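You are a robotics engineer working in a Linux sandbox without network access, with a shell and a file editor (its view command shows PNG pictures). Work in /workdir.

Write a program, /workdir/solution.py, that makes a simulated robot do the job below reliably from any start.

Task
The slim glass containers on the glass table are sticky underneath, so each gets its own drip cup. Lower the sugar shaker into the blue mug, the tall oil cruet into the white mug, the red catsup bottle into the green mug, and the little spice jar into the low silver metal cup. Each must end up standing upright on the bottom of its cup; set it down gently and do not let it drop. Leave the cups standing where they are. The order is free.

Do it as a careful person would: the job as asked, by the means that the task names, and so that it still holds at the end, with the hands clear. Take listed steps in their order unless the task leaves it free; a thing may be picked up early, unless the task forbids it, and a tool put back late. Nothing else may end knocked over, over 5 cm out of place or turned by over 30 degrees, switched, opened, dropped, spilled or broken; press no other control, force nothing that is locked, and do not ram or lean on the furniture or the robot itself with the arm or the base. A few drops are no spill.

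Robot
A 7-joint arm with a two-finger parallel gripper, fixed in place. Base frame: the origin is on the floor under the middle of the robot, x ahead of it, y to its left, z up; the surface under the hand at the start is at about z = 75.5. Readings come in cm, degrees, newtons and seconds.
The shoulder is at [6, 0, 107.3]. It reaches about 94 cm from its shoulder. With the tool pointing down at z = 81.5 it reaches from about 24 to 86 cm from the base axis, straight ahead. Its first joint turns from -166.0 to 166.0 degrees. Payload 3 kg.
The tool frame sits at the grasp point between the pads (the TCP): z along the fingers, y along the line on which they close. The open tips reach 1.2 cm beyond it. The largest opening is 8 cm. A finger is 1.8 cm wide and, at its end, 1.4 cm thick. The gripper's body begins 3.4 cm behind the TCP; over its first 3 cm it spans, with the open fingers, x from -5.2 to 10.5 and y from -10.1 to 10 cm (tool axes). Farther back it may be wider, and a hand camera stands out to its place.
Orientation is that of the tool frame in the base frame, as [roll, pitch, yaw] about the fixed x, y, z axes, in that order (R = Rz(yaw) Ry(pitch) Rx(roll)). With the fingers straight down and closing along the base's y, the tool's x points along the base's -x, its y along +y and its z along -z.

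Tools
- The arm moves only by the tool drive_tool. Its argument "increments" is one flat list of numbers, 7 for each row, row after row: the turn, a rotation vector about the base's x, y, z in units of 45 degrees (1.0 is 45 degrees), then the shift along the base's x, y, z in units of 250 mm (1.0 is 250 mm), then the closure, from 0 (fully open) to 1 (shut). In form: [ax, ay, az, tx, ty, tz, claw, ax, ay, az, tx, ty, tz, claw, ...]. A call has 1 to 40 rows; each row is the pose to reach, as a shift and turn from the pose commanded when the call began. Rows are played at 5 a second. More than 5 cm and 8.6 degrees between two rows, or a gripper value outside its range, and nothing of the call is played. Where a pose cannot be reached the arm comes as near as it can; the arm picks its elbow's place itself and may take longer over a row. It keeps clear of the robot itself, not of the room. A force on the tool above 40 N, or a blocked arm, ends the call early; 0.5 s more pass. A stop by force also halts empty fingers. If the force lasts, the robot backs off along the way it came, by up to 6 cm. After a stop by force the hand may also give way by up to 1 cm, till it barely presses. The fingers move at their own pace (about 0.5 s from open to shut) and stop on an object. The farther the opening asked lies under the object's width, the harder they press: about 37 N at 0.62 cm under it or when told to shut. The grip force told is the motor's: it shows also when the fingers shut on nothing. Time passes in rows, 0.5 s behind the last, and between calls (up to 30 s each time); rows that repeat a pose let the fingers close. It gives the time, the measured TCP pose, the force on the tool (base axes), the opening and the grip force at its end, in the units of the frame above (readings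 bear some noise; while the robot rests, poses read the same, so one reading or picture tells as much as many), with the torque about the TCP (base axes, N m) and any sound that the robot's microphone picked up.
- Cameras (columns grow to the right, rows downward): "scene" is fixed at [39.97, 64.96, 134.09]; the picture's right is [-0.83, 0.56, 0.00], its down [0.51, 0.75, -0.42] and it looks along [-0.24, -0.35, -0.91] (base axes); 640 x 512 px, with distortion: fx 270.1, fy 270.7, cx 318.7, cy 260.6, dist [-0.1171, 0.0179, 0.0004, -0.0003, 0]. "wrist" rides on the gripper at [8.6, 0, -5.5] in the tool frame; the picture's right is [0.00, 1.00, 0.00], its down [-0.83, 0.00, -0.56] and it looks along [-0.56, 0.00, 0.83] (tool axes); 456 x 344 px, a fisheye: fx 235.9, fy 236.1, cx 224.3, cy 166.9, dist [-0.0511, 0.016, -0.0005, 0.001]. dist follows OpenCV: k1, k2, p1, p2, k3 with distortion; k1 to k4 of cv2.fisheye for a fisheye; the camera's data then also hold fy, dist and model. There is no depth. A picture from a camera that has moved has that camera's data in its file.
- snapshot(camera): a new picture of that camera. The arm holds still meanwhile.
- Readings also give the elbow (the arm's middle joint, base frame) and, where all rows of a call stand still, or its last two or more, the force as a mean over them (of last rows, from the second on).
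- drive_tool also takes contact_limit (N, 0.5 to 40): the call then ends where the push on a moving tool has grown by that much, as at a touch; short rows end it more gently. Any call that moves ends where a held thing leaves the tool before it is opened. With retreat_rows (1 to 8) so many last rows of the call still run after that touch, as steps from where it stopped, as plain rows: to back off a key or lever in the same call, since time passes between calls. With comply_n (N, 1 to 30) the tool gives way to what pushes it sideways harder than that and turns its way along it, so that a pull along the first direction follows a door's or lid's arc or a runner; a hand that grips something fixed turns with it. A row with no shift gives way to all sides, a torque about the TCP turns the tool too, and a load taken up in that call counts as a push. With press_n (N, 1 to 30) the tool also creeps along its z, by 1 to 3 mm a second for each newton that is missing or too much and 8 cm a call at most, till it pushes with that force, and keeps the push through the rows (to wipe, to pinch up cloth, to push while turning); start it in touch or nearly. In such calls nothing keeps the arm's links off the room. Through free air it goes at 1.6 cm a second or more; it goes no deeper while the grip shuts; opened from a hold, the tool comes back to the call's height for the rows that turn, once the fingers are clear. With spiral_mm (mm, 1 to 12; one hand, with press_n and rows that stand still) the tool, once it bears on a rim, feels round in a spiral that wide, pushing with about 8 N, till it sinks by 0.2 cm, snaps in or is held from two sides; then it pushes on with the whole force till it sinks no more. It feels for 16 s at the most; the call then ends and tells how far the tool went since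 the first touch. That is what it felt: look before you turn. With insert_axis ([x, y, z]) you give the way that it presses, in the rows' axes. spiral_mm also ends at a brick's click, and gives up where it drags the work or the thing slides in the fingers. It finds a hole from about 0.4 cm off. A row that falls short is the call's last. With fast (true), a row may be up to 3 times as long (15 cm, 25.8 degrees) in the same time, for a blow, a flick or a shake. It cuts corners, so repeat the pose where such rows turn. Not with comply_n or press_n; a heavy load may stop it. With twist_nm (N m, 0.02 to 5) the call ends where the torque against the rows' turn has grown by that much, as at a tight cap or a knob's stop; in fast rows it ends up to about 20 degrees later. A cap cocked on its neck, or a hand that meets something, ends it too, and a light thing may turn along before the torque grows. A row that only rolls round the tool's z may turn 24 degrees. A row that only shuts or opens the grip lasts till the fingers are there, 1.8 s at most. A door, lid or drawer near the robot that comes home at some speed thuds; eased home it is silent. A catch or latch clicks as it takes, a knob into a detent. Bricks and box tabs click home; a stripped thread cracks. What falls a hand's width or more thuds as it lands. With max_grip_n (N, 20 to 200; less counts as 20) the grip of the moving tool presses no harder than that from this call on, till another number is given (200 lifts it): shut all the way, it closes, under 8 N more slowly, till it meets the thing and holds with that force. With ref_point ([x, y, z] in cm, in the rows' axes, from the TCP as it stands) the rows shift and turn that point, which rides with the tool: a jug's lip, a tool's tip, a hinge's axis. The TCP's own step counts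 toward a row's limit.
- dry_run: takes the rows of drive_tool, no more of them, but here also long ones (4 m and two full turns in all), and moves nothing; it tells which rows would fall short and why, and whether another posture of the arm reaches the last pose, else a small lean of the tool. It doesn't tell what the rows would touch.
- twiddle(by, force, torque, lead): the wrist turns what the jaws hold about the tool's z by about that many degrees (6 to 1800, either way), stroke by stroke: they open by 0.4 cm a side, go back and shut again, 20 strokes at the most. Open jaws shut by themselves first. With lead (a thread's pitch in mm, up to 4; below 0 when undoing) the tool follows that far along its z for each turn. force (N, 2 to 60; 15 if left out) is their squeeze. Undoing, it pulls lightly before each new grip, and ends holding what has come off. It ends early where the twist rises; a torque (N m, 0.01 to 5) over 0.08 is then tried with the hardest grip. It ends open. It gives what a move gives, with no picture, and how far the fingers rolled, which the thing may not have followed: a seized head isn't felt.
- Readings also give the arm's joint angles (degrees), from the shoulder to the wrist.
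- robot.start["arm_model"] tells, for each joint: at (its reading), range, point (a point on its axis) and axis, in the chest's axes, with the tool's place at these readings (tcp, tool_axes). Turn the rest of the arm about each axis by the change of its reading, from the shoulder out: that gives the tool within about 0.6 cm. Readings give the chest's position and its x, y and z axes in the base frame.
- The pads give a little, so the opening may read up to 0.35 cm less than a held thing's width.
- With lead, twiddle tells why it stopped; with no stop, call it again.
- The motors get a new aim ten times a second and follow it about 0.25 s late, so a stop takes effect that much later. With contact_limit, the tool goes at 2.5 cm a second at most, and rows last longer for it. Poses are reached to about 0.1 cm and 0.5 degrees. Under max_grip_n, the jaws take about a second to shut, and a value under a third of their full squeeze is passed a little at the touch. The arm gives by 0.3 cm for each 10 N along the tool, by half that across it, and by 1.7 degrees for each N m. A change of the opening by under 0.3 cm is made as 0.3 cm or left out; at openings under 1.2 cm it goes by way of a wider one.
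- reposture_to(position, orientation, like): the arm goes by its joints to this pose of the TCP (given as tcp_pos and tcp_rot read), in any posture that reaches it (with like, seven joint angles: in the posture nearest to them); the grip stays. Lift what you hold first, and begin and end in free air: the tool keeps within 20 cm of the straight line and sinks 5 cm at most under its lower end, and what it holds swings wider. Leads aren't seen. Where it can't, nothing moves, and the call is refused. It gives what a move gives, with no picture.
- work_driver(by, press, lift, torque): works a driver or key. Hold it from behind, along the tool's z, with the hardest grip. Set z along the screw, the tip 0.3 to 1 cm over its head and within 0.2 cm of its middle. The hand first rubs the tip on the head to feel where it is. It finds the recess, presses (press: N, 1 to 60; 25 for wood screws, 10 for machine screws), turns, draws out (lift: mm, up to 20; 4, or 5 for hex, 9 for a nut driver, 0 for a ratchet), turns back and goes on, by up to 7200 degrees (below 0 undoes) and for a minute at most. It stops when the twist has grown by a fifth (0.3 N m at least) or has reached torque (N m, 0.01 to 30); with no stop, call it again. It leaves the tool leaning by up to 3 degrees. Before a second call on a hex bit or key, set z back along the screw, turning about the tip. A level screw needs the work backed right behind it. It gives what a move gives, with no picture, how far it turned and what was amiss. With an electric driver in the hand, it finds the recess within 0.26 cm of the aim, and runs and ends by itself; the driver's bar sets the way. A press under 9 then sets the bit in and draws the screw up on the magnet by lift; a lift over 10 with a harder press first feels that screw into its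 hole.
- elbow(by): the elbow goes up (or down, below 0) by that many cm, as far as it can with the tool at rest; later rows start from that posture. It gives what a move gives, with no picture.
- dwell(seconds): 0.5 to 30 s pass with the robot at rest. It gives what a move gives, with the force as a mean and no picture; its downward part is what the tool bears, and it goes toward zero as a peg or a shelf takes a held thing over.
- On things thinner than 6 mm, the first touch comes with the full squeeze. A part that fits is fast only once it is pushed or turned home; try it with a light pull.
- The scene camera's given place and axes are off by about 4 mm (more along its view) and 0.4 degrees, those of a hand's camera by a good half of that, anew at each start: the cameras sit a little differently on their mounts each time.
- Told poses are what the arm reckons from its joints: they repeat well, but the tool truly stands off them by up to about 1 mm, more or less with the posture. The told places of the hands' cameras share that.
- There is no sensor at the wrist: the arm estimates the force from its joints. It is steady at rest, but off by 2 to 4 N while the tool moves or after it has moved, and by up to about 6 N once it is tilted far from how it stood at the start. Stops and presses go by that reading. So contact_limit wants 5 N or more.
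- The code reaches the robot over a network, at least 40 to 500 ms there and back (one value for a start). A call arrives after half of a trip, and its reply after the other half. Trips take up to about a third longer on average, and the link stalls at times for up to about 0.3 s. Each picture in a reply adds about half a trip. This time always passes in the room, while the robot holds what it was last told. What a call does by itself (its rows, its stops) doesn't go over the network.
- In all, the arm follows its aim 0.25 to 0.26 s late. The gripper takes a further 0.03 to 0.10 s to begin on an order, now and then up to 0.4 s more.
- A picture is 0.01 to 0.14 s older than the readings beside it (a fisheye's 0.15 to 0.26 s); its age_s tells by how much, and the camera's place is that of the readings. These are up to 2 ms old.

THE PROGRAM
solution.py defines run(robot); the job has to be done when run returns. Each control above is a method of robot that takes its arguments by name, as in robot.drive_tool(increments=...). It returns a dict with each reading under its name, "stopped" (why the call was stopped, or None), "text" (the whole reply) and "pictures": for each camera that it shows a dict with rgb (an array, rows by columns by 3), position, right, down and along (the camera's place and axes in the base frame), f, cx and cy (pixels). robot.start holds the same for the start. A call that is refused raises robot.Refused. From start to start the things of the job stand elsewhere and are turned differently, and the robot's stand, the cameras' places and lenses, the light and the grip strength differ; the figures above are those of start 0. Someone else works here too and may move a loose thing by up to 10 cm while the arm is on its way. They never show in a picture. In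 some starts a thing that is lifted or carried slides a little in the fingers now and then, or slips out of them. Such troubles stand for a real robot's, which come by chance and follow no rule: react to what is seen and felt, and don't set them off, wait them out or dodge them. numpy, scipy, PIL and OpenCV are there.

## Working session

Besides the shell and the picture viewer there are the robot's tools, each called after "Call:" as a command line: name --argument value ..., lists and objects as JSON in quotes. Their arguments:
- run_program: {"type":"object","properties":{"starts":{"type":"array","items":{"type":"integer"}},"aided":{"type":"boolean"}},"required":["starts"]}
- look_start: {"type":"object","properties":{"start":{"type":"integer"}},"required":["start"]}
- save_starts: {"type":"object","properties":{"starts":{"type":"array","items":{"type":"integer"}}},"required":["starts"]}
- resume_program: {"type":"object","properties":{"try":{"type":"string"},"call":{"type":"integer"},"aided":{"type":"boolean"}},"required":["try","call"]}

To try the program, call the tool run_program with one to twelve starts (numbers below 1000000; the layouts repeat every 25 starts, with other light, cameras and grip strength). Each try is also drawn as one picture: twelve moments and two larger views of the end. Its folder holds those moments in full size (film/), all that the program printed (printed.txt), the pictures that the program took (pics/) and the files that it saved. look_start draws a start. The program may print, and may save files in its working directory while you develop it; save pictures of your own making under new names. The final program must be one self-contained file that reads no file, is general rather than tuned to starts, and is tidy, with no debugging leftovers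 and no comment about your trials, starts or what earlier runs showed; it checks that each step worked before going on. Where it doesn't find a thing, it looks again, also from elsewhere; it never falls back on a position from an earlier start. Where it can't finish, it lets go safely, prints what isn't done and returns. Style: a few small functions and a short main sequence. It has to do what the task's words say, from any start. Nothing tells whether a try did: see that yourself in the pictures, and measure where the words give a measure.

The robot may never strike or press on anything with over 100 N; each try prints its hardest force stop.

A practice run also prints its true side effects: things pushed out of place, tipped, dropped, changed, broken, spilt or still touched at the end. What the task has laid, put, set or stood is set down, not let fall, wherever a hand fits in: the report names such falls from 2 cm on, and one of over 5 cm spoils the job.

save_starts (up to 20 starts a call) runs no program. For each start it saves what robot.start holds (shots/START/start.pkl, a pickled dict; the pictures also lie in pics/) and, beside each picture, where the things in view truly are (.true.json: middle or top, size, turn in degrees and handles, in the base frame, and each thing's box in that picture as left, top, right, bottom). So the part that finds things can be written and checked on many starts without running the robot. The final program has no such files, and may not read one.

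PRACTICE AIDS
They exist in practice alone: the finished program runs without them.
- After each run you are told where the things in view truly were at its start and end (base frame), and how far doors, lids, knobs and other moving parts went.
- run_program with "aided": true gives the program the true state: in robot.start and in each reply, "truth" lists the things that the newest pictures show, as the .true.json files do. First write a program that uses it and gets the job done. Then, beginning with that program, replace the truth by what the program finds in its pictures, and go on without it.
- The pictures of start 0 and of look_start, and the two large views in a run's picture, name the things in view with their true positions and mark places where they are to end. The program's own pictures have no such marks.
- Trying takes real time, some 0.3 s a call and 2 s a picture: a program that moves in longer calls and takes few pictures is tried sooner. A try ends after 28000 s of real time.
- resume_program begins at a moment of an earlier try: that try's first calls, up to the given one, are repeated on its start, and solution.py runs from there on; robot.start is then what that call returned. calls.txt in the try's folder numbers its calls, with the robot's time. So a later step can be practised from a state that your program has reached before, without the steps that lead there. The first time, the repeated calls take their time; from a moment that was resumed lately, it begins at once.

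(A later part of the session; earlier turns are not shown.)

```bash
cd /workdir; cat src/a_head.py src/b_plan.py src/c_arm.py
```

```text
"""Stand four glass containers in their drip cups. Units: cm, degrees, newtons."""
import functools
import itertools

import cv2
import numpy as np
from scipy.spatial.transform import Rotation

TABLE = 75.5
UP = np.array([0.0, 0.0, 1.0])
CUP_OF = {"spice jar": "metal cup", "sugar shaker": "blue mug",
          "catsup bottle": "green mug", "oil cruet": "white mug"}
MUGS = ("blue mug", "green mug", "white mug")
# Every thing is round: its profile is a list of (height, radius).
PROFILE = {
    **dict.fromkeys(MUGS, [(0, 3.92), (9.6, 4.1)]),
    "metal cup": [(0, 3.53), (6.1, 4.05)],
    "spice jar": [(0, 2.22), (7.5, 2.22), (8.4, 2.15), (10, 2.15)],
    "sugar shaker": [(0, 3.07), (2, 3.07), (11, 2.72), (12.2, 2.52), (13.9, 2.5)],
    "catsup bottle": [(0, 3.26), (11.7, 3.35), (17.5, 1.3), (19.4, 1.27), (19.6, 1.43), (21.2, 1.43)],
    "oil cruet": [(0, 2.6), (13, 2.74), (18.5, 1.2), (22, 1.5), (25, 1.5), (28.5, 0.4)],
}
FLOOR = 0.5        # a cup's floor lies about this high
SEATED = 0.72      # a foot that is lower than this is on a mug's floor
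# Grasps as (lean of the fingers from straight down, height on the container), best first.
# The cruet's stopper is loose, so the cruet is taken from the side, by its neck.
GRASPS = {
    "spice jar": [(15, 8.2), (30, 8.2), (45, 8.3), (60, 8.4), (75, 8.4)],
    "sugar shaker": [(0, 11.8), (15, 11.9), (30, 12.1), (45, 12.4)],
    "catsup bottle": [(0, 20.0), (15, 20.0), (30, 20.0), (45, 20.0)],
    "oil cruet": [(80, 19.8), (90, 19.8), (72, 20.0)],
}
# How far the fingers open for each container; for the jar they must fit in low between the mugs.
OPENING = {**dict.fromkeys(CUP_OF, 8.0), "spice jar": 6.0}
PAD = 0.3          # the pads' middle lies this far beyond the TCP
STAND_OFF = 10.0   # length of the straight ways to and from a grasp
TIGHTEST = -0.6    # the least gap to plan with; the robot and the obstacles are modelled a little large
HIGH_UP = 129.0    # a height of the tool that clears everything
DEV = False
rng = np.random.default_rng(0)


class Setback(Exception):
    """A step did not go as planned."""


# ---------------------------------------------------------------- the arm and the room

LINKS = np.array([[6, 0, 107.3], [0, 0, 0], [0, 0, 0], [8.25, 0, 31.6], [-8.25, 0, 38.4],
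                  [0, 0, 0], [-8.8, 0, 0], [0, 0, 20.72]])
LOW = np.array([-160, -95, -160, 30, -160, -24, -206])
HIGH = np.array([160, 95, 160, 168, 160, 118, 116])
# Balls that cover the robot: (link, x, y, z, radius); link 7 is the tool.
BALLS = np.array(
    [(2, 0, 0, 20, 8), (2, 4, 0, 28, 8), (3, 0, 3, 0, 8.5), (3, 0, -3, 0, 8.5), (3, -8, 0, 8, 7.5),
     (4, 0, 0, -23, 7), (4, 0, 4, -16, 6), (4, 0, 7, -9, 5), (4, 0, 6, 0, 6), (4, 0, 0, 0, 6),
     (6, 0, 0, -1, 5.5), (6, 0, 0, 6, 4.8), (7, 0, 5.5, -13, 3.5), (7, 0, -5.5, -13, 3.5),
     (7, 9.3, 0, -6.4, 2.5), (7, 6, 0, -8.7, 2), (7, -3.2, 0, -8, 2.8)]
    + [(7, 0, y, z, r) for y in (-8.2, -4.2, 0, 4.2, 8.2) for z, r in ((-5.3, 2.5), (-8.3, 3.2))]
    + [(7, 0, s * y, z, r) for s in (-1, 1) for y, z, r in ((4.7, 0.3, 1.2), (5.2, -2, 1.6))])
# Obstacles are upright cylinders: (x, y, radius, top). These are the table, the arm's foot, its post.
FIXED = np.array([(0, 0, 300, TABLE), (6, 0, 9, 112), (-16.4, 17, 7, 200)])
# Till the chair has been found, its legs could stand anywhere.
UNSEEN = np.array([(6 + 72 * np.cos(a), 72 * np.sin(a), 44, 123) for a in np.radians(range(-30, 151, 20))])
SEAT = 80.7
# The upturned chair about the middle of its seat, x toward its front: each leg's two ends.
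LEGS = np.array([[(x0, s * 18.2, 88), (x1, s * y1, 123)]
                 for x0, x1, y1 in ((16.8, 18.3, 19.1), (-20.4, -25.2, 18.4)) for s in (-1, 1)])


def turned(yaw, lean=0.0):
    """Rotation matrices: a lean about y, then a yaw about z."""
    angles = np.stack(np.broadcast_arrays(yaw, lean), -1)
    return Rotation.from_euler("ZY", angles, degrees=True).as_matrix()


def tool_axes(heading, lean):
    """Fingers leaning toward the heading, closing level, with the camera on the far or upper side."""
    return turned(heading, -np.asarray(lean)) * [1, -1, -1]


def angles_of(axes):
    """Roll, pitch and yaw of a rotation matrix, sound also at a pitch of 90 degrees."""
    yaw = np.degrees(np.arctan2(axes[1, 0], axes[0, 0]))
    rest = turned(yaw).T @ axes
    roll, pitch = np.degrees(np.arctan2([-rest[1, 2], -rest[2, 0]], [rest[1, 1], rest[0, 0]]))
    return [float(roll), float(pitch), float(yaw)]


def link_frames(q):
    """Origins (..., 8, 3) and axes (..., 8, 3, 3) of the seven links and the tool."""
    cos, sin = np.cos(np.radians(q))[..., None], np.sin(np.radians(q))[..., None]
    x, y, z = (np.broadcast_to(axis, q.shape[:-1] + (3,)) for axis in np.eye(3))
    origin, origins, axes = 0, [], []
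    for i, link in enumerate(LINKS):
        origin = origin + link[0] * x + link[2] * z
        if i < 7:
            c, s = cos[..., i, :], sin[..., i, :]
            x, y, z = (c * x - s * z, y, c * z + s * x) if i % 2 else (c * x + s * y, c * y - s * x, z)
        origins.append(origin)
        axes.append(np.stack([x, y, z], -1))
    return np.stack(origins, -2), np.stack(axes, -3)


def tool_pose(q):
    origins, axes = link_frames(q)
    return origins[..., 7, :], axes[..., 7, :, :]


def solve(q, point=None, axes=None, upright=None, rounds=4):
    """Joint angles near q that give a tool pose, or that keep a tool direction upright; and the miss."""
    for _ in range(rounds):
        origins, frames = link_frames(q)
        hinges = np.stack([frames[..., i, :, 2 - i % 2] for i in range(7)], -2)
        tip, tool = origins[..., 7, :], frames[..., 7, :, :]
        if upright is None:
            jacobian = np.concatenate([np.cross(hinges, tip[..., None, :] - origins[..., :7, :]), 30 * hinges], -1)
            error = np.concatenate([point - tip, 15 * np.cross(tool, axes, axis=-2).sum(-1)], -1)
        else:
            jacobian, error = 30 * hinges[..., :2], 30 * np.cross(tool @ upright, UP)[..., :2]
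        normal = jacobian.swapaxes(-1, -2) @ jacobian + 0.5 * np.eye(error.shape[-1])
        step = np.degrees(jacobian @ np.linalg.solve(normal, error[..., None]))[..., 0]
        q = np.clip(q + step * 25 / np.maximum(abs(step).max(-1, keepdims=True), 25), LOW, HIGH)
    return q, np.linalg.norm(error, axis=-1)


def keep_upright(q, upright):
    """Postures near q, within the joints' limits, that keep a load (if any) upright; and the miss."""
    q = np.clip(q, LOW, HIGH)
    return (q, 0) if upright is None else solve(q, upright=upright)


def body(opening):
    """The robot's balls with the fingers at an opening."""
    balls = BALLS.copy()
    balls[-4:, 2] -= np.sign(balls[-4:, 2]) * (8 - opening) / 2
    return balls


def gaps(q, obstacles, balls):
    """The robot's distance from each obstacle, for each posture."""
    x, y, z = np.moveaxis(ball_centres(q, balls).astype(np.float32), -1, 0)
    result = []
    for ox, oy, radius, top in obstacles.astype(np.float32):
        out, over = np.sqrt((x - ox) ** 2 + (y - oy) ** 2) - radius, z - top
        outside = np.sqrt(np.maximum(out, 0) ** 2 + np.maximum(over, 0) ** 2)
        result.append((outside + np.minimum(np.maximum(out, over), 0) - balls[:, 4]).min(-1))
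    return np.stack(result, -1)


def cylinders(name, place):
    """A thing as obstacles. A mug's is wide enough for its handle."""
    heights, radii = np.array(PROFILE[name]).T
    if name not in CUP_OF:
        return np.array([(*place, radii[-1], TABLE + heights[-1]),
                         (*place, 7.4 if name in MUGS else radii[-1], TABLE + heights[-1] - 1)])
    cuts = heights[-1] * np.array([0, 0.65, 0.82, 1])
    return np.array([(*place, np.interp(low, heights, radii) + 0.15, TABLE + FLOOR + high)
                     for low, high in zip(cuts, cuts[1:])])


def chair_cylinders(x, y, yaw):
    """The chair as obstacles: its seat with the rails above it, and its legs."""
    seat = [(u, v, 6, 90.5) for u in (-15, -5.5, 4, 13) for v in (-14.5, -5, 5, 14.5)]
    legs = [(*(low + t * (high - low))[:2], 2.2, low[2] + (t + 1 / 6) * (high[2] - low[2]) + 0.5)
            for low, high in LEGS for t in (1 / 6, 1 / 2, 5 / 6)]
    parts = np.array(seat + legs)
    parts[:, :2] = parts[:, :2] @ turned(yaw)[:2, :2].T + (x, y)
    return parts[np.hypot(parts[:, 0] - 6, parts[:, 1]) < 105]


# ---------------------------------------------------------------- planning

def postures(point, axes):
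    """Random postures for tool poses, and which of them reach their pose."""
    azimuth = np.degrees(np.arctan2(point[:, 1], point[:, 0] - 6))
    seeds = rng.normal([0, 20, 0, 95, 0, 35, -90], [20, 20, 35, 20, 55, 25, 90], (len(point), 7))
    seeds[:, 0] += azimuth
    q, miss = solve(np.clip(seeds, LOW, HIGH), point, axes, rounds=30)
    return q, (miss < 0.05) & ((tool_pose(q)[1] * axes).sum((1, 2)) > 2.9)


def lift_of(name):
    """The height of a container's foot from which it is lowered into its cup."""
    return PROFILE[CUP_OF[name]][-1][0] + 2.5


def stations(name, place, grasps, obstacles):
    """Ways to hold a container at a place: for each the grasp, the postures along the two straight ways
    from there (from far back along the fingers to high above it), and the room that they leave."""
    grasp = np.repeat(grasps, 1000 if name == "spice jar" else 240)
    lean, height = np.array(GRASPS[name])[grasp].T
    heading = np.degrees(np.arctan2(place[1], place[0] - 6)) + rng.uniform(-130, 130, len(grasp))
    axes = tool_axes(heading, lean)
    point = np.stack(np.broadcast_arrays(*place, TABLE + height), -1) - PAD * axes[..., 2]
    q, good = postures(point, axes)
    grasp, axes, point, ways, good = grasp[good], axes[good], point[good], [q[good]], good[good]
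    for shift in (lift_of(name) * UP, -STAND_OFF * axes[..., 2]):
        for part in (0.25, 0.5, 0.75, 1):
            q, miss = solve(ways[-1], point + part * shift, axes)
            good &= (miss < 0.1) & (abs(q - ways[-1]).max(-1) < 18)
            ways.append(q)
        ways.reverse()
    ways = np.stack(ways, 1)
    ease = np.minimum(ways - LOW, HIGH - ways).min((1, 2)) / 4 + 1.5
    room = np.minimum(gaps(ways, obstacles, body(OPENING[name])).min((1, 2), initial=4), ease)
    good &= room > TIGHTEST
    return grasp[good], ways[good], room[good]


def plan_job(places, fixed, todo):
    """The first step of the order that leaves the most room, with no needless turning: a container,
    its grasp, and its stations at the table and at its cup. The grasp is None if there is no way."""
    options = {}
    for name, end in [(name, end) for name in todo for end in (name, CUP_OF[name])]:
        standing = np.vstack([fixed] + [cylinders(n, places[n]) for n in places if n not in [*todo, end]])
        grasp, ways, room = stations(name, places[end], range(len(GRASPS[name])), standing)
        # The room that each other container leaves, before and after it has gone into its cup.
        others = {other: [gaps(ways, cylinders(other, places[spot]), body(OPENING[name])).min((1, 2))
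                          for spot in (other, CUP_OF[other])] for other in todo if other != name}
        options[end] = grasp, ways, room, others

    @functools.cache
    def best_step(name, done):
        (grasp, picks, _, _), (grasp2, puts, _, _) = ends = options[name], options[CUP_OF[name]]
        pick_room, put_room = (np.min([room] + [others[n][n in done] for n in others], 0) for *_, room, others in ends)
        possible = (grasp[:, None] == grasp2) & (pick_room[:, None] > TIGHTEST) & (put_room > TIGHTEST)
        if not possible.any():
            return 1e6, (name, None, None, None)
        i, j = np.nonzero(possible)
        cost = (np.exp(2 - pick_room[i]) + np.exp(2 - put_room[j]) + 0.15 * grasp[i]
                + np.linalg.norm(picks[i, -1] - puts[j, -1], axis=-1) / 250)
        i, j = i[cost.argmin()], j[cost.argmin()]
        if DEV: GAPS[name, done] = name[:3], GRASPS[name][grasp[i]][0], round(float(min(pick_room[i], put_room[j])), 1)
        return cost.min(), (name, grasp[i], picks[i], puts[j])

    if DEV: GAPS = {}
    orders = [[best_step(name, frozenset(order[:k])) for k, name in enumerate(order)]
              for order in itertools.permutations(todo)]
    if DEV: o = [s[0] for _, s in min(orders, key=lambda steps: steps[0][0] / 100 + sum(cost for cost, _ in steps))]; print("DBG plan", [GAPS.get((n, frozenset(o[:k]))) for k, n in enumerate(o)])
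    return min(orders, key=lambda steps: steps[0][0] / 100 + sum(cost for cost, _ in steps))[0][1]


def plan_route(start, goal, obstacles, balls, upright):
    """Postures along a short way that keeps clear, found by bending the straight one at random."""
    along = np.linspace(0, 1, 33)[:, None]
    bumps = np.maximum(1 - abs(4 * along - [1, 2, 3]), 0)
    straight = start + along * (goal - start)
    ends = gaps(np.stack([start, goal]), obstacles, balls)
    growth = abs(goal - start).max() / 12
    wanted = np.minimum(np.minimum(ends[0] + growth * along, ends[1] + growth * (1 - along)), 4)
    needed = np.minimum(ends.min(0) - 0.4, wanted).clip(max=1.5)
    elite = np.zeros((1, 3, 7))
    for spread in (0, 20, 20, 14, 9, 6, 4) + (30, 20, 14, 9, 6, 4) * 5:
        parents = elite[rng.integers(len(elite), size=100 if spread else 0)]
        noise = rng.normal(size=parents.shape) + rng.normal(size=(len(parents), 1, 7))
        bends = np.vstack([elite, parents + spread * noise * rng.uniform(0.1, 0.7, (len(parents), 1, 1))])
        paths, tilt = keep_upright(straight + bumps @ bends, upright)
        room = gaps(paths, obstacles, balls)
        shortfall = (wanted - room).max(-1, initial=0) + 3 * (needed - room).max(-1, initial=0) + tilt
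        strides = np.diff(paths, axis=1) * [1.5, 1.5, 1, 1, 0.6, 0.6, 0.4]
        cost = (shortfall ** 2).sum(1) + np.sqrt(32 * (strides ** 2).sum((1, 2))) / 20
        ranks = cost.argsort()[:8]
        elite, best = bends[ranks], ranks[0]
        if spread < 5 and shortfall[best].max() < (2.5 if spread else 1) and (room[best] > needed).all():
            if DEV: print("DBG route short %.1f len %.0f" % (shortfall[best].max(), abs(np.diff(paths[best], axis=0)).max(1).sum()))
            return paths[best]
    if DEV: print("DBG route short %.1f failed %.1f" % (shortfall[best].max(), (needed - room[best]).max()))
    raise Setback("there is no free way")


def held_balls(name, grasp):
    """The robot's balls with those of a held container, and the container's axis in the tool frame."""
    lean, height = GRASPS[name][grasp]
    upright = tool_axes(0, lean)[2]
    heights, radii = np.array(PROFILE[name]).T
    load = [(7, *(PAD * UP + (h - height) * upright), np.interp(h, heights, radii) + 0.3)
            for h in np.arange(2, heights[-1], 2.5)]
    return np.vstack([body(OPENING[name]), load]), upright


def hand_of(balls):
    """Those balls that the wrist camera can see."""
    return balls[(balls[:, 0] == 7) & (balls[:, 3] > -6)]


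def ball_centres(q, balls):
    origins, axes = link_frames(q)
    link = balls[:, 0].astype(int)
    return origins[..., link, :] + (axes[..., link, :, :] * balls[:, None, 1:4]).sum(-1)


def blocked(eye, points, centres, radii):
    """Which points a ball hides from the eye."""
    rays, offsets = points - eye, centres - eye
    length = np.linalg.norm(rays, axis=-1, keepdims=True)
    near = (rays / length) @ offsets.swapaxes(-1, -2)
    passing = (offsets ** 2).sum(-1)[..., None, :] - near ** 2
    return ((passing < radii ** 2) & (near > 0) & (near < length)).any(-1)


def column(name, pose):
    """A thing as a stack of balls (x, y, z, radius) that lie within it."""
    heights, radii = np.array(PROFILE[name]).T
    h = np.linspace(1, heights[-1] - radii[-1] / 2, int(heights[-1] / 1.6))
    return np.column_stack([pose[:3] + h[:, None] * pose[3:], np.interp(h, heights, radii)])


def plan_view(q, ring, screens, mount, obstacles, balls, upright):
    """A posture near q from which the wrist camera sees a ring of points well."""
    hand, level, elite = hand_of(balls), tool_pose(q)[0][2], q[None]
    for count, spread in ((1500, 30), (400, 15), (400, 8)):
        jolts = rng.normal(size=(count, 7)) * [1, 0.7, 1, 1, 1, 1, 2] * rng.uniform(0, spread, (count, 1))
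        tries, tilt = keep_upright(np.vstack([elite, elite[rng.integers(len(elite), size=count)] + jolts]), upright)
        point, axes = tool_pose(tries)
        eye = (point + axes @ mount[0])[:, None]
        local = (ring - eye) @ axes @ mount[1]
        seen = ((abs(local[..., :2]) < local[..., 2:] * [1.1, 0.8]).all(-1)
                & ~blocked(eye, ring, ball_centres(tries, hand), hand[:, 4])
                & ~blocked(eye, ring, screens[:, :3], screens[:, 3])).mean(1)
        room = gaps(np.stack([tries, (tries + q) / 2]), obstacles, balls).min((0, 2))
        cost = (8 * (1 - seen) + 20 * (seen < 0.4) + np.exp(1.5 - room) + tilt + (level - point[:, 2]).clip(0) / 2
                + np.linalg.norm(tries - q, axis=1) / 40 + np.linalg.norm(local, axis=-1).mean(1) / 15)
        elite = tries[cost.argsort()[:8]]
    if DEV: print("DBG view seen %.2f room %.1f far %.0f dist %.0f" % tuple(x[cost.argmin()] for x in (seen, room, np.linalg.norm(tries - q, axis=1), np.linalg.norm(local, axis=-1).mean(1))))
    return elite[0]


def survey_postures(shift):
    """High postures that look at the table from near the robot's foot and then from farther out."""
    stops = [(azimuth, 34, 3, 0) for azimuth in (85, 58, 31, 4)] + [(azimuth, 64, 20, 180) for azimuth in (10, 45, 80)]
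    for azimuth, radius, lean, spin in stops:
        azimuth += shift
        point = turned(azimuth) @ (radius, 0, HIGH_UP) + (6, 0, 0)
        seed = np.array([azimuth, -30, 0, 110, 0, 80, -spin])
        yield solve(seed, point, tool_axes(azimuth, lean) @ turned(180 - spin), rounds=20)[0]


# ---------------------------------------------------------------- moving

class Arm:
    """The robot and its last readings."""

    def __init__(self, robot):
        self.robot, self.state, self.claw = robot, robot.start, 0.0

    q = property(lambda self: np.array(self.state["joint angles"], float))
    point = property(lambda self: np.array(self.state["tcp_pos"], float))
    axes = property(lambda self: Rotation.from_euler("xyz", self.state["tcp_rot"], degrees=True).as_matrix())

    def drive(self, shifts, turns, **options):
        """Play rows of shifts and rotation vectors. False if something stopped the tool."""
        rows = np.column_stack([turns / 45, shifts / 25, np.full(len(shifts), self.claw)])
        self.state = self.robot.drive_tool(increments=rows.ravel().tolist(), **options)
        return not self.state["stopped"]

    def line(self, point, axes=None, stride=2.0, **options):
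        """Drive the tool straight to a pose."""
        turn = Rotation.from_matrix((self.axes if axes is None else axes) @ self.axes.T).as_rotvec(degrees=True)
        shift = point - self.point
        rows = min(int(max(np.linalg.norm(shift) / stride, np.linalg.norm(turn) / 4)) + 1, 40)
        parts = np.arange(1, rows + 1)[:, None] / rows
        return self.drive(parts * shift, parts * turn, **options)

    def grip(self, opening):
        self.claw = 1 - opening / 8
        self.drive(np.zeros((3, 3)), np.zeros((3, 3)))

    def glide(self, q):
        """Drive the tool as it would go to a nearby posture, easing in and out."""
        parts = (1 - np.cos(np.linspace(0, np.pi, int(abs(q - self.q).max() / 2.5) + 6)[:, None])) / 2
        points, axes = tool_pose(self.q + parts * (q - self.q))
        self.drive(points[1:] - points[0], Rotation.from_matrix(axes[1:] @ axes[0].T).as_rotvec(degrees=True))

    def hop(self, q, slack):
        """Go to a nearby posture: gliding if that leaves the elbow within slack of its place, else by the joints."""
        point, axes = tool_pose(q)
        drift = link_frames(solve(self.q, point, axes, rounds=8)[0])[0] - link_frames(q)[0]
        if np.linalg.norm(drift, axis=-1).max() < slack:
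            self.glide(q)
        else:
            try:
                self.state = self.robot.reposture_to(position=point.tolist(), orientation=angles_of(axes), like=q.tolist())
            except self.robot.Refused:
                self.glide(q)
        if self.state["stopped"]:
            raise Setback(f"the arm was stopped: {self.state['stopped']}")

    def travel(self, goal, obstacles, balls, upright):
        """Go to a posture by a free way, in short hops."""
        path, last = plan_route(self.q, goal, obstacles, balls, upright), 0
        for i in range(1, len(path)):
            ahead = path[last:i + 2]
            bent = abs(ahead - np.linspace(ahead[0], ahead[-1], len(ahead))).max() > 2
            if i == len(path) - 1 or bent or abs(ahead[-1] - ahead[0]).max() > 50:
                self.hop(path[i], slack=0 if upright is None else 3)
                last = i
```

```bash
cd /workdir; cat src/f_scene.py src/g_job.py
```

```text
# ---------------------------------------------------------------- keeping track of the table

class Scene(Estimate):
    """What stands where, what is held, and what is done."""

    def __init__(self, arm):
        super().__init__()
        self.arm, self.room, self.chair = arm, np.vstack([FIXED, UNSEEN]), None
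        self.lost, self.handled, self.done, self.stale = set(PROFILE), set(), set(), True
        self.held = self.grip = self.carrier = self.origin = None
        self.load = BALLS, None
        view = View(arm.state["pictures"]["wrist"], [])
        self.mount = (view.eye - arm.point) @ arm.axes, arm.axes.T @ view.axes

    def obstacles(self, *skip):
        """The room and the things in it; one that has gone from its place may be anywhere near it."""
        return np.vstack([self.room] + [cylinders(name, place) + (0, 0, 10 * (name in self.lost), 0)
                                        for name, place in self.places.items() if name not in (self.held, *skip)])

    def lose(self, name):
        self.lost.add(name)
        self.stale = True

    def travel(self, goal):
        self.arm.travel(goal, self.obstacles(), *self.load)

    def snap(self):
        arm = self.arm
        arm.state = arm.robot.dwell(seconds=0.5)
        hand = hand_of(body(arm.state["opening"]))
        hand[:, 1:4] = hand[:, 1:4] @ arm.axes.T + arm.point
        view = View(arm.robot.snapshot(camera="wrist")["pictures"]["wrist"], hand[:, 1:])
        view.correct(self.state[:6])
        return view

    def survey(self):
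        """Find everything from above. Where something is not found, look again from other places."""
        views = []
        self.arm.grip(8)
        self.load = BALLS, None
        for shift in (0, -13):
            for q in survey_postures(shift):
                self.travel(q)
                views.append(self.snap())
            if self.chair is None:
                self.chair = find_chair(views)
            if self.chair is not None:
                self.room = np.vstack([FIXED, chair_cylinders(*self.chair)])
                self.find_things(views)
            if not self.lost:
                break
        self.stale = False

    def find_things(self, views):
        """Give each thing its likeliest place that no other has; a container may also be in its cup."""
        feet = square(100, 1)
        reach, azimuth = np.hypot(*feet.T[:2]), np.degrees(np.arctan2(feet[:, 1], feet[:, 0]))
        feet = feet[(abs(reach - 60) < 40) & (abs(azimuth - 45) < 70)] + (6, 0, TABLE)
        found = {}
        options = [(score, name, foot) for name in PROFILE for score, foot in search(views, name, feet)]
        for score, name, foot in sorted(options, key=lambda option: -option[0]):
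            apart = all(np.linalg.norm(foot - found[other]) > PROFILE[name][0][1] + PROFILE[other][0][1] - 0.5
                        for other in found if other != CUP_OF.get(name) and name != CUP_OF.get(other))
            if name not in found and apart and score > 0.09:
                found[name] = foot
                self.put(name, foot)
                if DEV: print("DBG found", name, foot[:2], "%.2f" % score)
        was_done, self.done = self.done, set()
        for name, cup in CUP_OF.items():
            if cup in found and name in self.handled:
                feet = found[cup] + FLOOR * UP + square(PROFILE[cup][0][1] - PROFILE[name][0][1], 0.2)
                scores, _ = likeness(views, name, feet, screens=self.screens(name))
                if DEV: print("DBG in cup", name, "%.2f" % scores.max())
                if scores.max() > CONFIRMED[name] * (0.75 if name in was_done else 1.1):
                    self.put(name, feet[scores.argmax()])
                    self.done.add(name)
        self.lost = set(PROFILE) - set(found) - self.done
        if found:
            self.refine([(view, name) for view in views for name in PROFILE if name not in self.lost])

    def grasp(self, name, grasp, station):
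        """Take note that the pads have centred a container and hold it."""
        self.held, self.carrier, self.load = name, (self.arm.point, self.arm.axes), held_balls(name, grasp)
        self.grip, self.origin = grasp, (self.places[name], station)
        self.handled.add(name)
        across = np.outer(self.arm.axes[:, 1], self.arm.axes[:, 1])
        self.move(name, np.eye(3) - across, across @ self.arm.point)

    def release(self):
        self.held, self.load = None, (body(OPENING[self.held]), None)

    def holds(self):
        """Whether a container is in the fingers; its pose is moved along with them."""
        if self.held:
            turn = self.arm.axes @ self.carrier[1].T
            self.move(self.held, turn, self.arm.point - turn @ self.carrier[0])
            self.carrier = self.arm.point, self.arm.axes
            if self.arm.state["opening"] < 1.5:
                self.lose(self.held)
                self.release()
        return self.held is not None

    def shifts(self, name):
        """Allow for small changes in a thing's pose, and give the shifts that are worth trying."""
        if name != self.held:
            self.doubt(name, 0.05 * np.eye(6)[:2])
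            return square(0.6, 0.2)
        lever, axis, across = self.pose[name][:3] - self.arm.point, self.pose[name][3:], self.arm.axes[:, 1]
        aside = np.cross(across, axis)
        swing, sway = (np.radians(np.cross(hinge, [lever, axis]).ravel()) for hinge in (across, aside))
        slide, creep = np.array([axis, aside]) @ np.eye(6)[:3]
        self.doubt(name, np.array([0.4 * swing, 0.2 * sway, 0.3 * slide, 0.05 * creep]))
        return np.arange(-3, 0.5, 0.1)[:, None] * axis

    def look(self, *wanted):
        """Check in a new picture that things are where they were, and refine their poses."""
        view, lost, seen = self.snap(), set(self.lost), []
        self.holds()
        for name in [name for name in PROFILE if name not in self.lost and name not in self.done]:
            pose, shifts = self.pose[name], self.shifts(name)
            scores, lengths = likeness([view], name, pose[:3] + shifts, pose[3:], self.screens(name))
            sizes = np.linalg.norm(shifts, axis=1)
            best = (scores - 0.1 * sizes.clip(max=1)).argmax()
            if DEV and (name in wanted or name == self.held or (lengths.min() > 200 and scores[best] < 0.4)): print("DBG see", name, "%.2f %.0f" % (scores[best], lengths[best]), shifts[best] if sizes[best] > .25 else "")
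            gone = name != self.held and lengths.min() > 200 and scores[best] < 0.6 * CONFIRMED[name]
            if scores[best] > CONFIRMED[name]:
                seen.append((view, name))
                if name in (self.held, *wanted) and sizes[best] > 0.25:
                    pose[:3] += shifts[best]
                    self.doubt(name, shifts[best, None] @ np.eye(6)[:3])
            elif gone or name in wanted:
                self.lose(name)
        if self.lost - lost:
            raise Setback(f"the {' and the '.join(self.lost - lost)} cannot be seen where expected")
        if seen:
            self.refine(seen)

    def inspect(self, q, cup, *others):
        """Look at a cup from a posture near q that shows its rim."""
        height, radius = PROFILE[cup][-1]
        ring = self.pose[cup][:3] + turned(np.arange(0, 360, 30)) @ (radius + 0.7, 0, height)
        self.travel(plan_view(q, ring, self.screens(cup, self.held, *others), self.mount, self.obstacles(), *self.load))
        self.look(cup, *others)


# ---------------------------------------------------------------- the job

def back_off(arm, name, distance=STAND_OFF):
    """Open the fingers from a container and draw them back along themselves."""
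    arm.grip(OPENING[name])
    arm.line(arm.point - distance * arm.axes[:, 2])


def take(arm, scene, name, grasp, station):
    """Go to a container, looking at it on the way, grip it and lift it."""
    scene.travel(station[0])
    arm.grip(OPENING[name])
    start, axes, height = arm.point, tool_pose(station[0])[1], GRASPS[name][grasp][1]
    try:
        for short, options in ((5, {}), (0, {"stride": 0.5, "contact_limit": 8})):
            scene.look(name)
            goal = scene.pose[name][:3] + height * UP - (PAD + short) * axes[:, 2]
            if not arm.line(goal, axes, **options) or np.linalg.norm(arm.point - goal) > 0.5:
                raise Setback(f"the fingers did not get to the {name}")
        arm.grip(0)
        if abs(arm.state["opening"] - 2 * np.interp(height, *np.transpose(PROFILE[name]))) > 0.9:
            raise Setback(f"the fingers did not close on the {name}")
    except Setback:
        scene.lose(name)
        back_off(arm, name, np.linalg.norm(arm.point - start))
        raise
    scene.grasp(name, grasp, station)
    if not arm.line(arm.point + lift_of(name) * UP) or not scene.holds():
        raise Setback(f"the {name} did not come up")


def foot_to(arm, scene, place, height, stride, turn=np.eye(3)):
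    """Bring the held container's foot to a height over a place. False if it touches something first."""
    if not scene.holds():
        raise Setback("the container has slipped out")
    lever = arm.point - scene.pose[scene.held][:3]
    return arm.line((*place, TABLE + height) + turn @ lever, turn @ arm.axes, stride, contact_limit=6)


def seat(arm, scene):
    """The catsup bottle's facets can lodge on its mug's wall, just short of the floor. Try it at
    other turns, as far as the arm has room, and leave it at the one where it sinks deepest."""
    foot = scene.pose[scene.held][:3]
    place, axes, angles = foot[:2].copy(), arm.axes, np.array(sorted(range(-32, 33, 4), key=abs))
    turns = turned(angles)
    points = foot + turns @ (arm.point - foot) - np.linspace(0, STAND_OFF, 3)[:, None, None] * (turns @ axes[:, 2])
    q, miss = solve(np.tile(arm.q, (3, len(angles), 1)), points, turns @ axes, rounds=10)
    free = (miss.max(0) < 0.1) & (gaps(q, scene.obstacles(), BALLS).min((0, 2)) > 1)

    def tap(angle):
        arm.line(arm.point + 0.5 * UP)
        foot_to(arm, scene, place, FLOOR + 0.9, 0.5, turned(angle) @ axes @ arm.axes.T)
        foot_to(arm, scene, place, -0.8, 0.15)
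        scene.holds()
        if DEV: print("DBG tap", angle, foot - (*place, TABLE))
        return foot[2]

    depths = {0: foot[2]}
    for angle in sorted(angles[free][1:9]):
        if foot[2] > TABLE + SEATED:
            depths[angle] = tap(angle)
    if foot[2] > min(depths.values()) + 0.04:
        tap(min(depths, key=depths.get))


def set_down(arm, scene, place):
    """Lower the held container till it touches. Let go if it then stands; if not, raise it again."""
    name, stands = scene.held, False
    rim, pose = PROFILE[CUP_OF[name]][-1][0], scene.pose[name]
    level = Rotation.from_rotvec(np.cross(pose[3:], UP) * (np.hypot(*pose[3:5]) > 0.015)).as_matrix()
    steps = [(rim + 0.9, 0.5, level), (rim + 0.4, 0.5), (rim - 1.2, 0.25), (FLOOR + 1.2, 0.5), (-1.5, 0.15)]
    touched = not all(foot_to(arm, scene, place, *step) for step in steps)
    if DEV: scene.holds(); print("DBG touch", touched, pose - (*place, TABLE, *UP), arm.state["ft_force"], arm.state["torque"])
    try:
        scene.look()
        stands = touched and pose[2] < TABLE + FLOOR + 1
        if stands and name == "catsup bottle":
            seat(arm, scene)
    finally:
        if stands:
            scene.release()
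            back_off(arm, name)
        else:
            arm.line(arm.point + (TABLE + rim + 1.5 - pose[2]) * UP, stride=1)
    return stands


def deliver(arm, scene, name, station):
    """Carry the held container to its cup, stand it in there, and check that it stands."""
    cup = CUP_OF[name]
    scene.inspect(station[-1], cup)
    scene.travel(station[-1])
    scene.look()
    aims = np.vstack([np.zeros((2, 2)), 0.35 * turned([0, 120, 240, 60, 180, 300])[:, :2, 0]])
    if not any(set_down(arm, scene, scene.places[cup] + aim) for aim in aims):
        raise Setback(f"the {name} did not go into the {cup}")
    scene.doubt(name, np.diag([0.1, 0.1, 0.2, 0.02, 0.02, 0]))
    scene.inspect(arm.q, cup, name)
    off = scene.pose[name] - scene.pose[cup]
    if DEV: print("DBG stands", off)
    if np.hypot(*off[:2]) > 2 or off[2] > FLOOR + 1.2 or np.hypot(*off[3:5]) > 0.1:
        scene.lose(name)
        raise Setback(f"the {name} does not stand in the {cup}")
    scene.done.add(name)


def free_spot(scene, name, grasp):
    """A place among the things where a container can be set down, and a station for it; or None."""
    obstacles, places = scene.obstacles(), list(scene.places.values())
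    for place in rng.dirichlet(np.full(len(places), 0.3), 200) @ places:
        if (np.hypot(*(obstacles[1:, :2] - place).T) - obstacles[1:, 2]).min() > 5:
            _, ways, room = stations(name, place, [grasp], obstacles)
            if room.max(initial=0) > 1.5:
                return place, ways[room.argmax()]
    return None


def put_back(arm, scene):
    """Stand the held container on the table again: where it stood or, failing that, on a free spot."""
    scene.look()
    name, (place, station) = scene.held, scene.origin
    if name:
        scene.origin = free_spot(scene, name, scene.grip) or scene.origin
        scene.travel(station[-1])
        scene.look()
        if not set_down(arm, scene, place):
            raise Setback(f"the {name} could not be put back there")


def deliver_next(arm, scene, tries):
    """Take one more container to its cup. False if none is left to try."""
    if scene.stale:
        scene.survey()
    known = {name: place for name, place in scene.places.items() if name not in scene.lost}
    todo = [name for name, cup in CUP_OF.items()
            if name in known and cup in known and name not in scene.done and tries[name] < 4]
    if not todo:
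        return False
    name, grasp, pick, put = plan_job(known, scene.obstacles(*known), todo)
    tries[name] += 1
    if grasp is None:
        scene.lose(name)
        raise Setback(f"there is no room to take the {name} to its cup")
    take(arm, scene, name, grasp, pick)
    deliver(arm, scene, name, put)
    scene.stale = bool(scene.lost)
    return True


def run(robot):
    arm = Arm(robot)
    scene, tries = Scene(arm), dict.fromkeys(CUP_OF, 0)
    arm.line(arm.point * (1, 1, 0) + HIGH_UP * UP, stride=4.5)
    for _ in range(30):
        try:
            if scene.holds():
                put_back(arm, scene)
            if not deliver_next(arm, scene, tries):
                scene.travel(min(survey_postures(0), key=lambda q: np.linalg.norm(q - arm.q)))
                break
        except Setback as setback:
            print(f"Setback: {setback}.")
    for name, cup in CUP_OF.items():
        print(f"The {name} {'stands' if name in scene.done else 'is NOT'} in the {cup}.")
```

```bash
cd /workdir; cat src/d_see.py src/e_fit.py
```

```text
# ---------------------------------------------------------------- pictures and models

# Circles that show as edges: (height, radius, part); a cup's rim has a far part (-1) and a near part (1).
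RINGS = {
    **dict.fromkeys(MUGS, [(0.9, 3.95, 0), (9.5, 4.08, -1), (9.6, 3.68, 1)]),
    "metal cup": [(0.5, 3.45, 0), (6.15, 3.97, -1), (6.1, 3.64, 1)],
    "spice jar": [(0.35, 2.2, 0), (8.6, 2.15, 0), (10.05, 2.1, 0)],
    "sugar shaker": [(0.8, 3.08, 0), (12.55, 2.53, 0), (13.85, 2.46, 0)],
    "catsup bottle": [(0.6, 3.3, 0), (19.7, 1.4, 0), (21.25, 1.4, 0)],
    "oil cruet": [(0.25, 2.62, 0), (22.05, 1.48, 1), (28.55, 0.4, 0)],
}
# The colour of each thing's side, as in View.colour: red over green, blue over green, green.
TINT = {"blue mug": (-0.22, 0.2, 4.45), "green mug": (-0.18, -0.2, 4.5), "white mug": (0, -0.05, 5.05),
        "metal cup": (0, -0.07, 4.4), "spice jar": (0.65, -0.2, 4.2), "sugar shaker": (-0.03, -0.03, 5.0),
        "catsup bottle": (0.8, -0.08, 3.9), "oil cruet": (0.06, -0.16, 4.4)}
# The likeness that confirms a thing's place. The jar's lid is nearly the colour of the table.
CONFIRMED = {**dict.fromkeys(PROFILE, 0.3), "spice jar": 0.2}


def square(half, step):
    """Level offsets on a square grid."""
    ticks = np.arange(-half, half + step / 2, step)
    return np.array(list(itertools.product(ticks, ticks, [0])))


def sample(image, pixels):
    pixels = pixels.astype(np.float32).reshape(len(pixels), -1, 2)
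    return cv2.remap(image, pixels, None, cv2.INTER_LINEAR)


class View:
    """A wrist picture, prepared for comparing with models. The hand is masked, and serves as white."""

    def __init__(self, picture, hand):
        self.picture = picture
        self.correct(np.zeros(6))
        rgb = cv2.GaussianBlur(picture["rgb"].astype(np.float32), (0, 0), 0.7)
        white = rgb[-18:-4, 170:-170].mean((0, 1))
        logs = np.log(rgb * white[1] / white + 25)
        self.colour = np.dstack([logs[..., 0] - logs[..., 1], logs[..., 2] - logs[..., 1], logs[..., 1]])
        self.tone = rgb
        mask = np.zeros(rgb.shape[:2], np.float32)
        cv2.circle(mask, (round(picture["cx"]), round(picture["cy"])), round(1.06 * picture["f"]), 1, -1)
        mask[:2] = mask[-2:] = mask[:, :2] = mask[:, -2:] = 0
        for ball in hand:
            size = picture["f"] * np.arcsin(min(ball[3] / np.linalg.norm(ball[:3] - self.eye), 1))
            cv2.circle(mask, self.project(ball[:3]).astype(int).tolist(), round(size), 0, -1)
        gx, gy = (cv2.Scharr(logs, -1, *order) / 32 for order in ((1, 0), (0, 1)))
        xx, yy, xy = (gx * gx).mean(-1), (gy * gy).mean(-1), (gx * gy).mean(-1)
        # An edge's direction as a doubled angle, of length near 1 where the edge is clear; then the mask.
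        power = xx + yy + 0.03 ** 2
        self.edges = np.dstack([mask * (xx - yy) / power, mask * 2 * xy / power, mask])
        self.soft_edges = cv2.GaussianBlur(self.edges, (0, 0), 1.0)

    def correct(self, error):
        """Allow for the turn and the shift by which the camera sits off its told place."""
        told = np.array([self.picture[key] for key in ("right", "down", "along")]).T
        self.axes = told @ Rotation.from_rotvec(error[:3], degrees=True).as_matrix()
        self.eye = self.picture["position"] + told @ error[3:]

    def project(self, points):
        x, y, z = np.moveaxis(((points - self.eye) @ self.axes).astype(np.float32), -1, 0)
        aside = np.sqrt(x * x + y * y) + 1e-9
        angle = np.arctan2(aside, z)
        scale = angle * np.polyval(np.float32([*self.picture["dist"][::-1], 1]), np.minimum(angle, 1.6) ** 2) / aside
        return np.stack([x * scale * self.picture["f"] + self.picture["cx"],
                         y * scale * self.picture["fy"] + self.picture["cy"]], -1) - 0.5

    def clear(self, pixels):
        return sample(self.edges, pixels)[..., 2]


def outline(name, eye, feet, axis=UP, count=20):
    """The edges that an eye sees of a thing with its foot at any of these places: points on them,
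    steps along them, and which of the points the thing does not hide itself."""
    heights, radii = np.array(PROFILE[name]).T
    frame = Rotation.from_rotvec(np.cross(UP, axis)).as_matrix()
    x, y, z = ((eye - feet)[:, None] @ frame)[:, 0].T
    eyes, which = np.unique(np.round(np.hypot(x, y)) + 0.01 + 1j * np.round(z), return_inverse=True)
    distance, level = eyes.real[:, None], eyes.imag[:, None] + 0.01
    cuts = np.linspace(0, heights[-1], count * 3 // 4)
    h, dh, dr = (cuts[1:] + cuts[:-1]) / 2, np.diff(cuts), np.diff(np.interp(cuts, heights, radii))
    r = np.interp(h, heights, radii)
    cos = (r + dr / dh * (level - h)) / distance
    around = np.arange(count) * 2 * np.pi / count
    parts = [(h, r, side * np.arccos(np.clip(cos, -1, 1)), dh, dr, 0, abs(cos) < 1) for side in (-1, 1)]
    parts += [(height, radius, around, 0, 0, around[1] * radius, side * (distance * np.cos(around) - radius) >= 0)
              for height, radius, side in RINGS[name]]
    h, r, angle, dh, dr, arc, shown = map(np.hstack, zip(*(np.broadcast_arrays(*part) for part in parts)))
    spot, step = r * np.exp(1j * angle), (dr + 1j * arc) * np.exp(1j * angle)
    for cut in cuts[1:]:
        part = (cut - h) / (level - h)
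        shown &= (cut < h + 0.2) | (abs(spot + part * (distance - spot)) > np.interp(cut, heights, radii) - 0.15)
    facing = np.exp(1j * np.arctan2(y, x))[:, None]
    points, steps = (np.stack([flat.real, flat.imag, tall[which]], -1) @ frame.swapaxes(-1, -2)
                     for flat, tall in ((spot[which] * facing, h), (step[which] * facing, dh)))
    return feet[:, None] + points, steps, shown[which]


def likeness(views, name, feet, axis=UP, screens=None, soft=False):
    """For each place of a thing's foot: the share of its outline that the pictures bear out, and
    the outline's length in them. Screens are balls that may hide it."""
    found = length = 0
    for view in views:
        points, steps, shown = outline(name, view.eye, feet, axis)
        if screens is not None:
            shown &= ~blocked(view.eye, points, screens[:, :3], screens[:, 3])
        pixels = view.project(points)
        du, dv = np.moveaxis(view.project(points + 0.1 * steps) - pixels, -1, 0) * 10
        size = np.hypot(du, dv) + 1e-6
        cos, sin, clear = np.moveaxis(sample(view.soft_edges if soft else view.edges, pixels), -1, 0)
        found += ((cos * (dv * dv - du * du) - sin * 2 * du * dv) / size * shown).sum(-1)
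        length += (size * clear * shown).sum(-1)
    return found / (length + 60), length


def tinted(views, name, feet):
    """For each place of a thing's foot: the share of its side that has its colour in the pictures."""
    heights, radii = np.array(PROFILE[name]).T
    h = heights[-1] * np.linspace(0.15, 0.7, 4)
    found = area = 0
    for view in views:
        x, y, _ = (view.eye - feet).T
        angle = np.arctan2(y, x)[:, None, None] + np.radians([-50, -20, 20, 50])[:, None]
        r = np.interp(h, heights, radii)
        pixels = view.project(feet[:, None, None] + np.stack(np.broadcast_arrays(r * np.cos(angle), r * np.sin(angle), h), -1))
        weight = view.clear(pixels) * np.linalg.norm(pixels[:, 1, :1] - pixels[:, 1, -1:], axis=-1)
        off = (sample(view.colour, pixels) - TINT[name]) / (0.08 + 0.3 * abs(TINT[name][0]), 0.1, 0.4)
        found += (weight * np.exp(-(off ** 2).sum(-1) / 2)).sum(-1)
        area += weight.sum(-1)
    return found / (area + 100)


def peaks(scores, feet, count):
    """The best of some places, each apart from the better ones."""
    best = []
    for _ in range(count):
        best.append(feet[scores.argmax()])
        scores = np.where(np.linalg.norm(feet - best[-1], axis=1) < 2.5, -1, scores)
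    return np.array(best)


def search(views, name, feet, count=8):
    """The likeliest of some places for a thing, as (score, foot)."""
    rough = likeness(views, name, feet, soft=True)[0] + 0.3 * tinted(views, name, feet)
    near = peaks(rough, feet, count)[:, None] + square(0.8, 0.2)
    scores = likeness(views, name, near.reshape(-1, 3))[0].reshape(count, -1)
    best = near[np.arange(count), scores.argmax(1)]
    return zip(scores.max(1) * (tinted(views, name, best) + 0.25), best)


def find_chair(views):
    """The place and turn of the upturned chair, from its pale seat and then its dark legs; or None."""
    def brightness(view, points):
        pixels = view.project(points)
        return sample(view.colour, pixels)[..., 1:].sum(-1), view.clear(pixels) + 1e-4

    grid = square(110, 1).reshape(221, 221, 3).swapaxes(0, 1) + (40, 40, SEAT)
    values, weights = np.moveaxis([brightness(view, grid) for view in views], 1, 0)
    ground, patch, matches = np.average(values, 0, weights), grid[46:95, 46:95], []
    for yaw in range(0, 180, 2):
        beyond = (abs(patch @ turned(yaw))[..., :2] - (16, 17.75)).max(-1)
        seat = np.interp(beyond, [-0.5, 0.5, 2.5, 3.5], [0.6, 1, 1, 0]).astype(np.float32)
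        _, score, _, (u, v) = cv2.minMaxLoc(cv2.matchTemplate(ground, seat, cv2.TM_CCOEFF_NORMED))
        matches.append((score, *grid[v + 24, u + 24, :2], yaw))
    score, *rough = max(matches)
    if DEV: print("DBG chair %.2f" % score)
    if score < 0.55:
        return None
    poses = np.vstack([rough + square(3, 0.5) + (0, 0, turn + flip) for turn in range(-3, 4) for flip in (0, 180)])
    legs = np.linspace(LEGS[:, 0], LEGS[:, 1], 12).reshape(-1, 3)
    points = legs @ turned(poses[:, 2]).swapaxes(1, 2) + poses[:, None] * (1, 1, 0)
    darkness = 0
    for view in views:
        aside = np.cross(points - view.eye, UP)
        aside *= 1.6 / np.linalg.norm(aside, axis=-1, keepdims=True)
        (left, _), (middle, clear), (right, _) = (brightness(view, points + side * aside) for side in (-1, 0, 1))
        darkness += (np.clip(np.minimum(left, right) - middle, -0.2, 0.4) * clear).sum(1)
    return poses[darkness.argmax()]


def edge_marks(view, name, pose, screens):
    """Edges of the picture near a thing's outline. For each point of the outline: how it shifts across
    the outline with the camera's error and the thing's pose, its weight, and the edges' offsets and strengths."""
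    points, steps, shown = (part[0] for part in outline(name, view.eye, pose[None, :3], pose[3:], 40))
    pixels = view.project(points)
    shown &= (view.clear(pixels[None])[0] > 0.99) & ~blocked(view.eye, points, screens[:, :3], screens[:, 3])
    along = (view.project(points + 0.1 * steps) - pixels) * 10
    length = np.linalg.norm(along, axis=1) + 1e-6
    across = along[:, ::-1] * [1, -1] / length[:, None]
    slope = ((view.project(points[:, None] + 0.05 * np.eye(3)) - pixels[:, None]) * across[:, None]).sum(-1) / 0.05
    by_error = np.hstack([np.radians(np.cross(slope, points - view.eye)) @ view.axes, -slope @ view.axes])
    by_pose = np.hstack([slope, slope * ((points - pose[:3]) @ pose[3:])[:, None]])
    ticks = np.arange(-6, 6.1, 0.5)
    tones = sample(view.tone, pixels[:, None] + ticks[:, None] * across[:, None])
    contrast = np.linalg.norm(tones[:, 2:] - tones[:, :-2], axis=-1)
    before, at, after = contrast[:, :-2], contrast[:, 1:-1], contrast[:, 2:]
    peak = (at > before) & (at >= after)
    offsets = ticks[2:-2] + 0.25 * peak * (after - before) / np.where(peak, 2 * at - before - after, 1)
    return by_error, by_pose, np.minimum(length, 4) * shown, offsets, peak * at ** 2 / (at ** 2 + 0.5 * tones[:, 2:-2].mean(-1) + 5)


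class Estimate:
    """The wrist camera's error and each thing's pose (its foot and its axis), with their covariance."""

    def __init__(self):
        self.state = np.zeros(6 + 6 * len(PROFILE))
        self.cov = np.diag(np.r_[np.square([0.15, 0.15, 0.15, 0.14, 0.14, 0.25]), np.zeros(6 * len(PROFILE))])
        self.span = {name: slice(6 + 6 * i, 12 + 6 * i) for i, name in enumerate(PROFILE)}
        self.pose = {name: self.state[span] for name, span in self.span.items()}

    places = property(lambda self: {name: pose[:2].copy() for name, pose in self.pose.items() if pose.any()})

    def put(self, name, foot, spread=0.4):
        self.pose[name][:] = *foot, *UP
        self.cov[self.span[name]] = self.cov[:, self.span[name]] = 0
        self.doubt(name, spread * np.eye(6)[:2])

    def doubt(self, name, changes):
        """Allow that a thing's pose may have changed by about each of these."""
        self.cov[self.span[name], self.span[name]] += changes.T @ changes

    def move(self, name, turn, shift):
        """Move a thing rigidly."""
        change = np.eye(len(self.state))
        change[self.span[name], self.span[name]] = np.kron(np.eye(2), turn)
        self.state[:] = change @ self.state
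        self.pose[name][:3] += shift
        self.cov = change @ self.cov @ change.T

    def screens(self, *skip):
        return np.vstack([column(name, pose) for name, pose in self.pose.items() if name not in skip])

    def refine(self, sightings):
        """Fit the estimate to the edges in some (view, name) pairs."""
        prior, unit = self.state.copy(), np.eye(len(self.state))
        for widths in ((3, 3, 2, 2, 1.4, 1.4, 1, 1), (1.4, 1, 0.8, 0.8, 0.8)):
            parts = []
            for view, name in sightings:
                view.correct(self.state[:6])
                by_error, by_pose, *rest = edge_marks(view, name, self.pose[name], self.screens(name))
                parts.append((by_error @ unit[:6] + by_pose @ unit[self.span[name]], *rest))
            jacobian, lengths, offsets, strengths = map(np.concatenate, zip(*parts))
            step = 0 * prior
            for width in widths:
                pull = strengths * np.exp(-((offsets - (jacobian @ step)[:, None]) / width) ** 2 / 2)
                weighted = jacobian.T * lengths / (pull.sum(1) + 0.3) / 20
                gain = np.linalg.inv(unit + self.cov @ (weighted * pull.sum(1)) @ jacobian)
                step = gain @ (self.cov @ weighted @ (pull * offsets).sum(1) + prior - self.state)
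            self.state += step
        self.cov = gain @ self.cov
        for view, _ in sightings:
            view.correct(self.state[:6])
```

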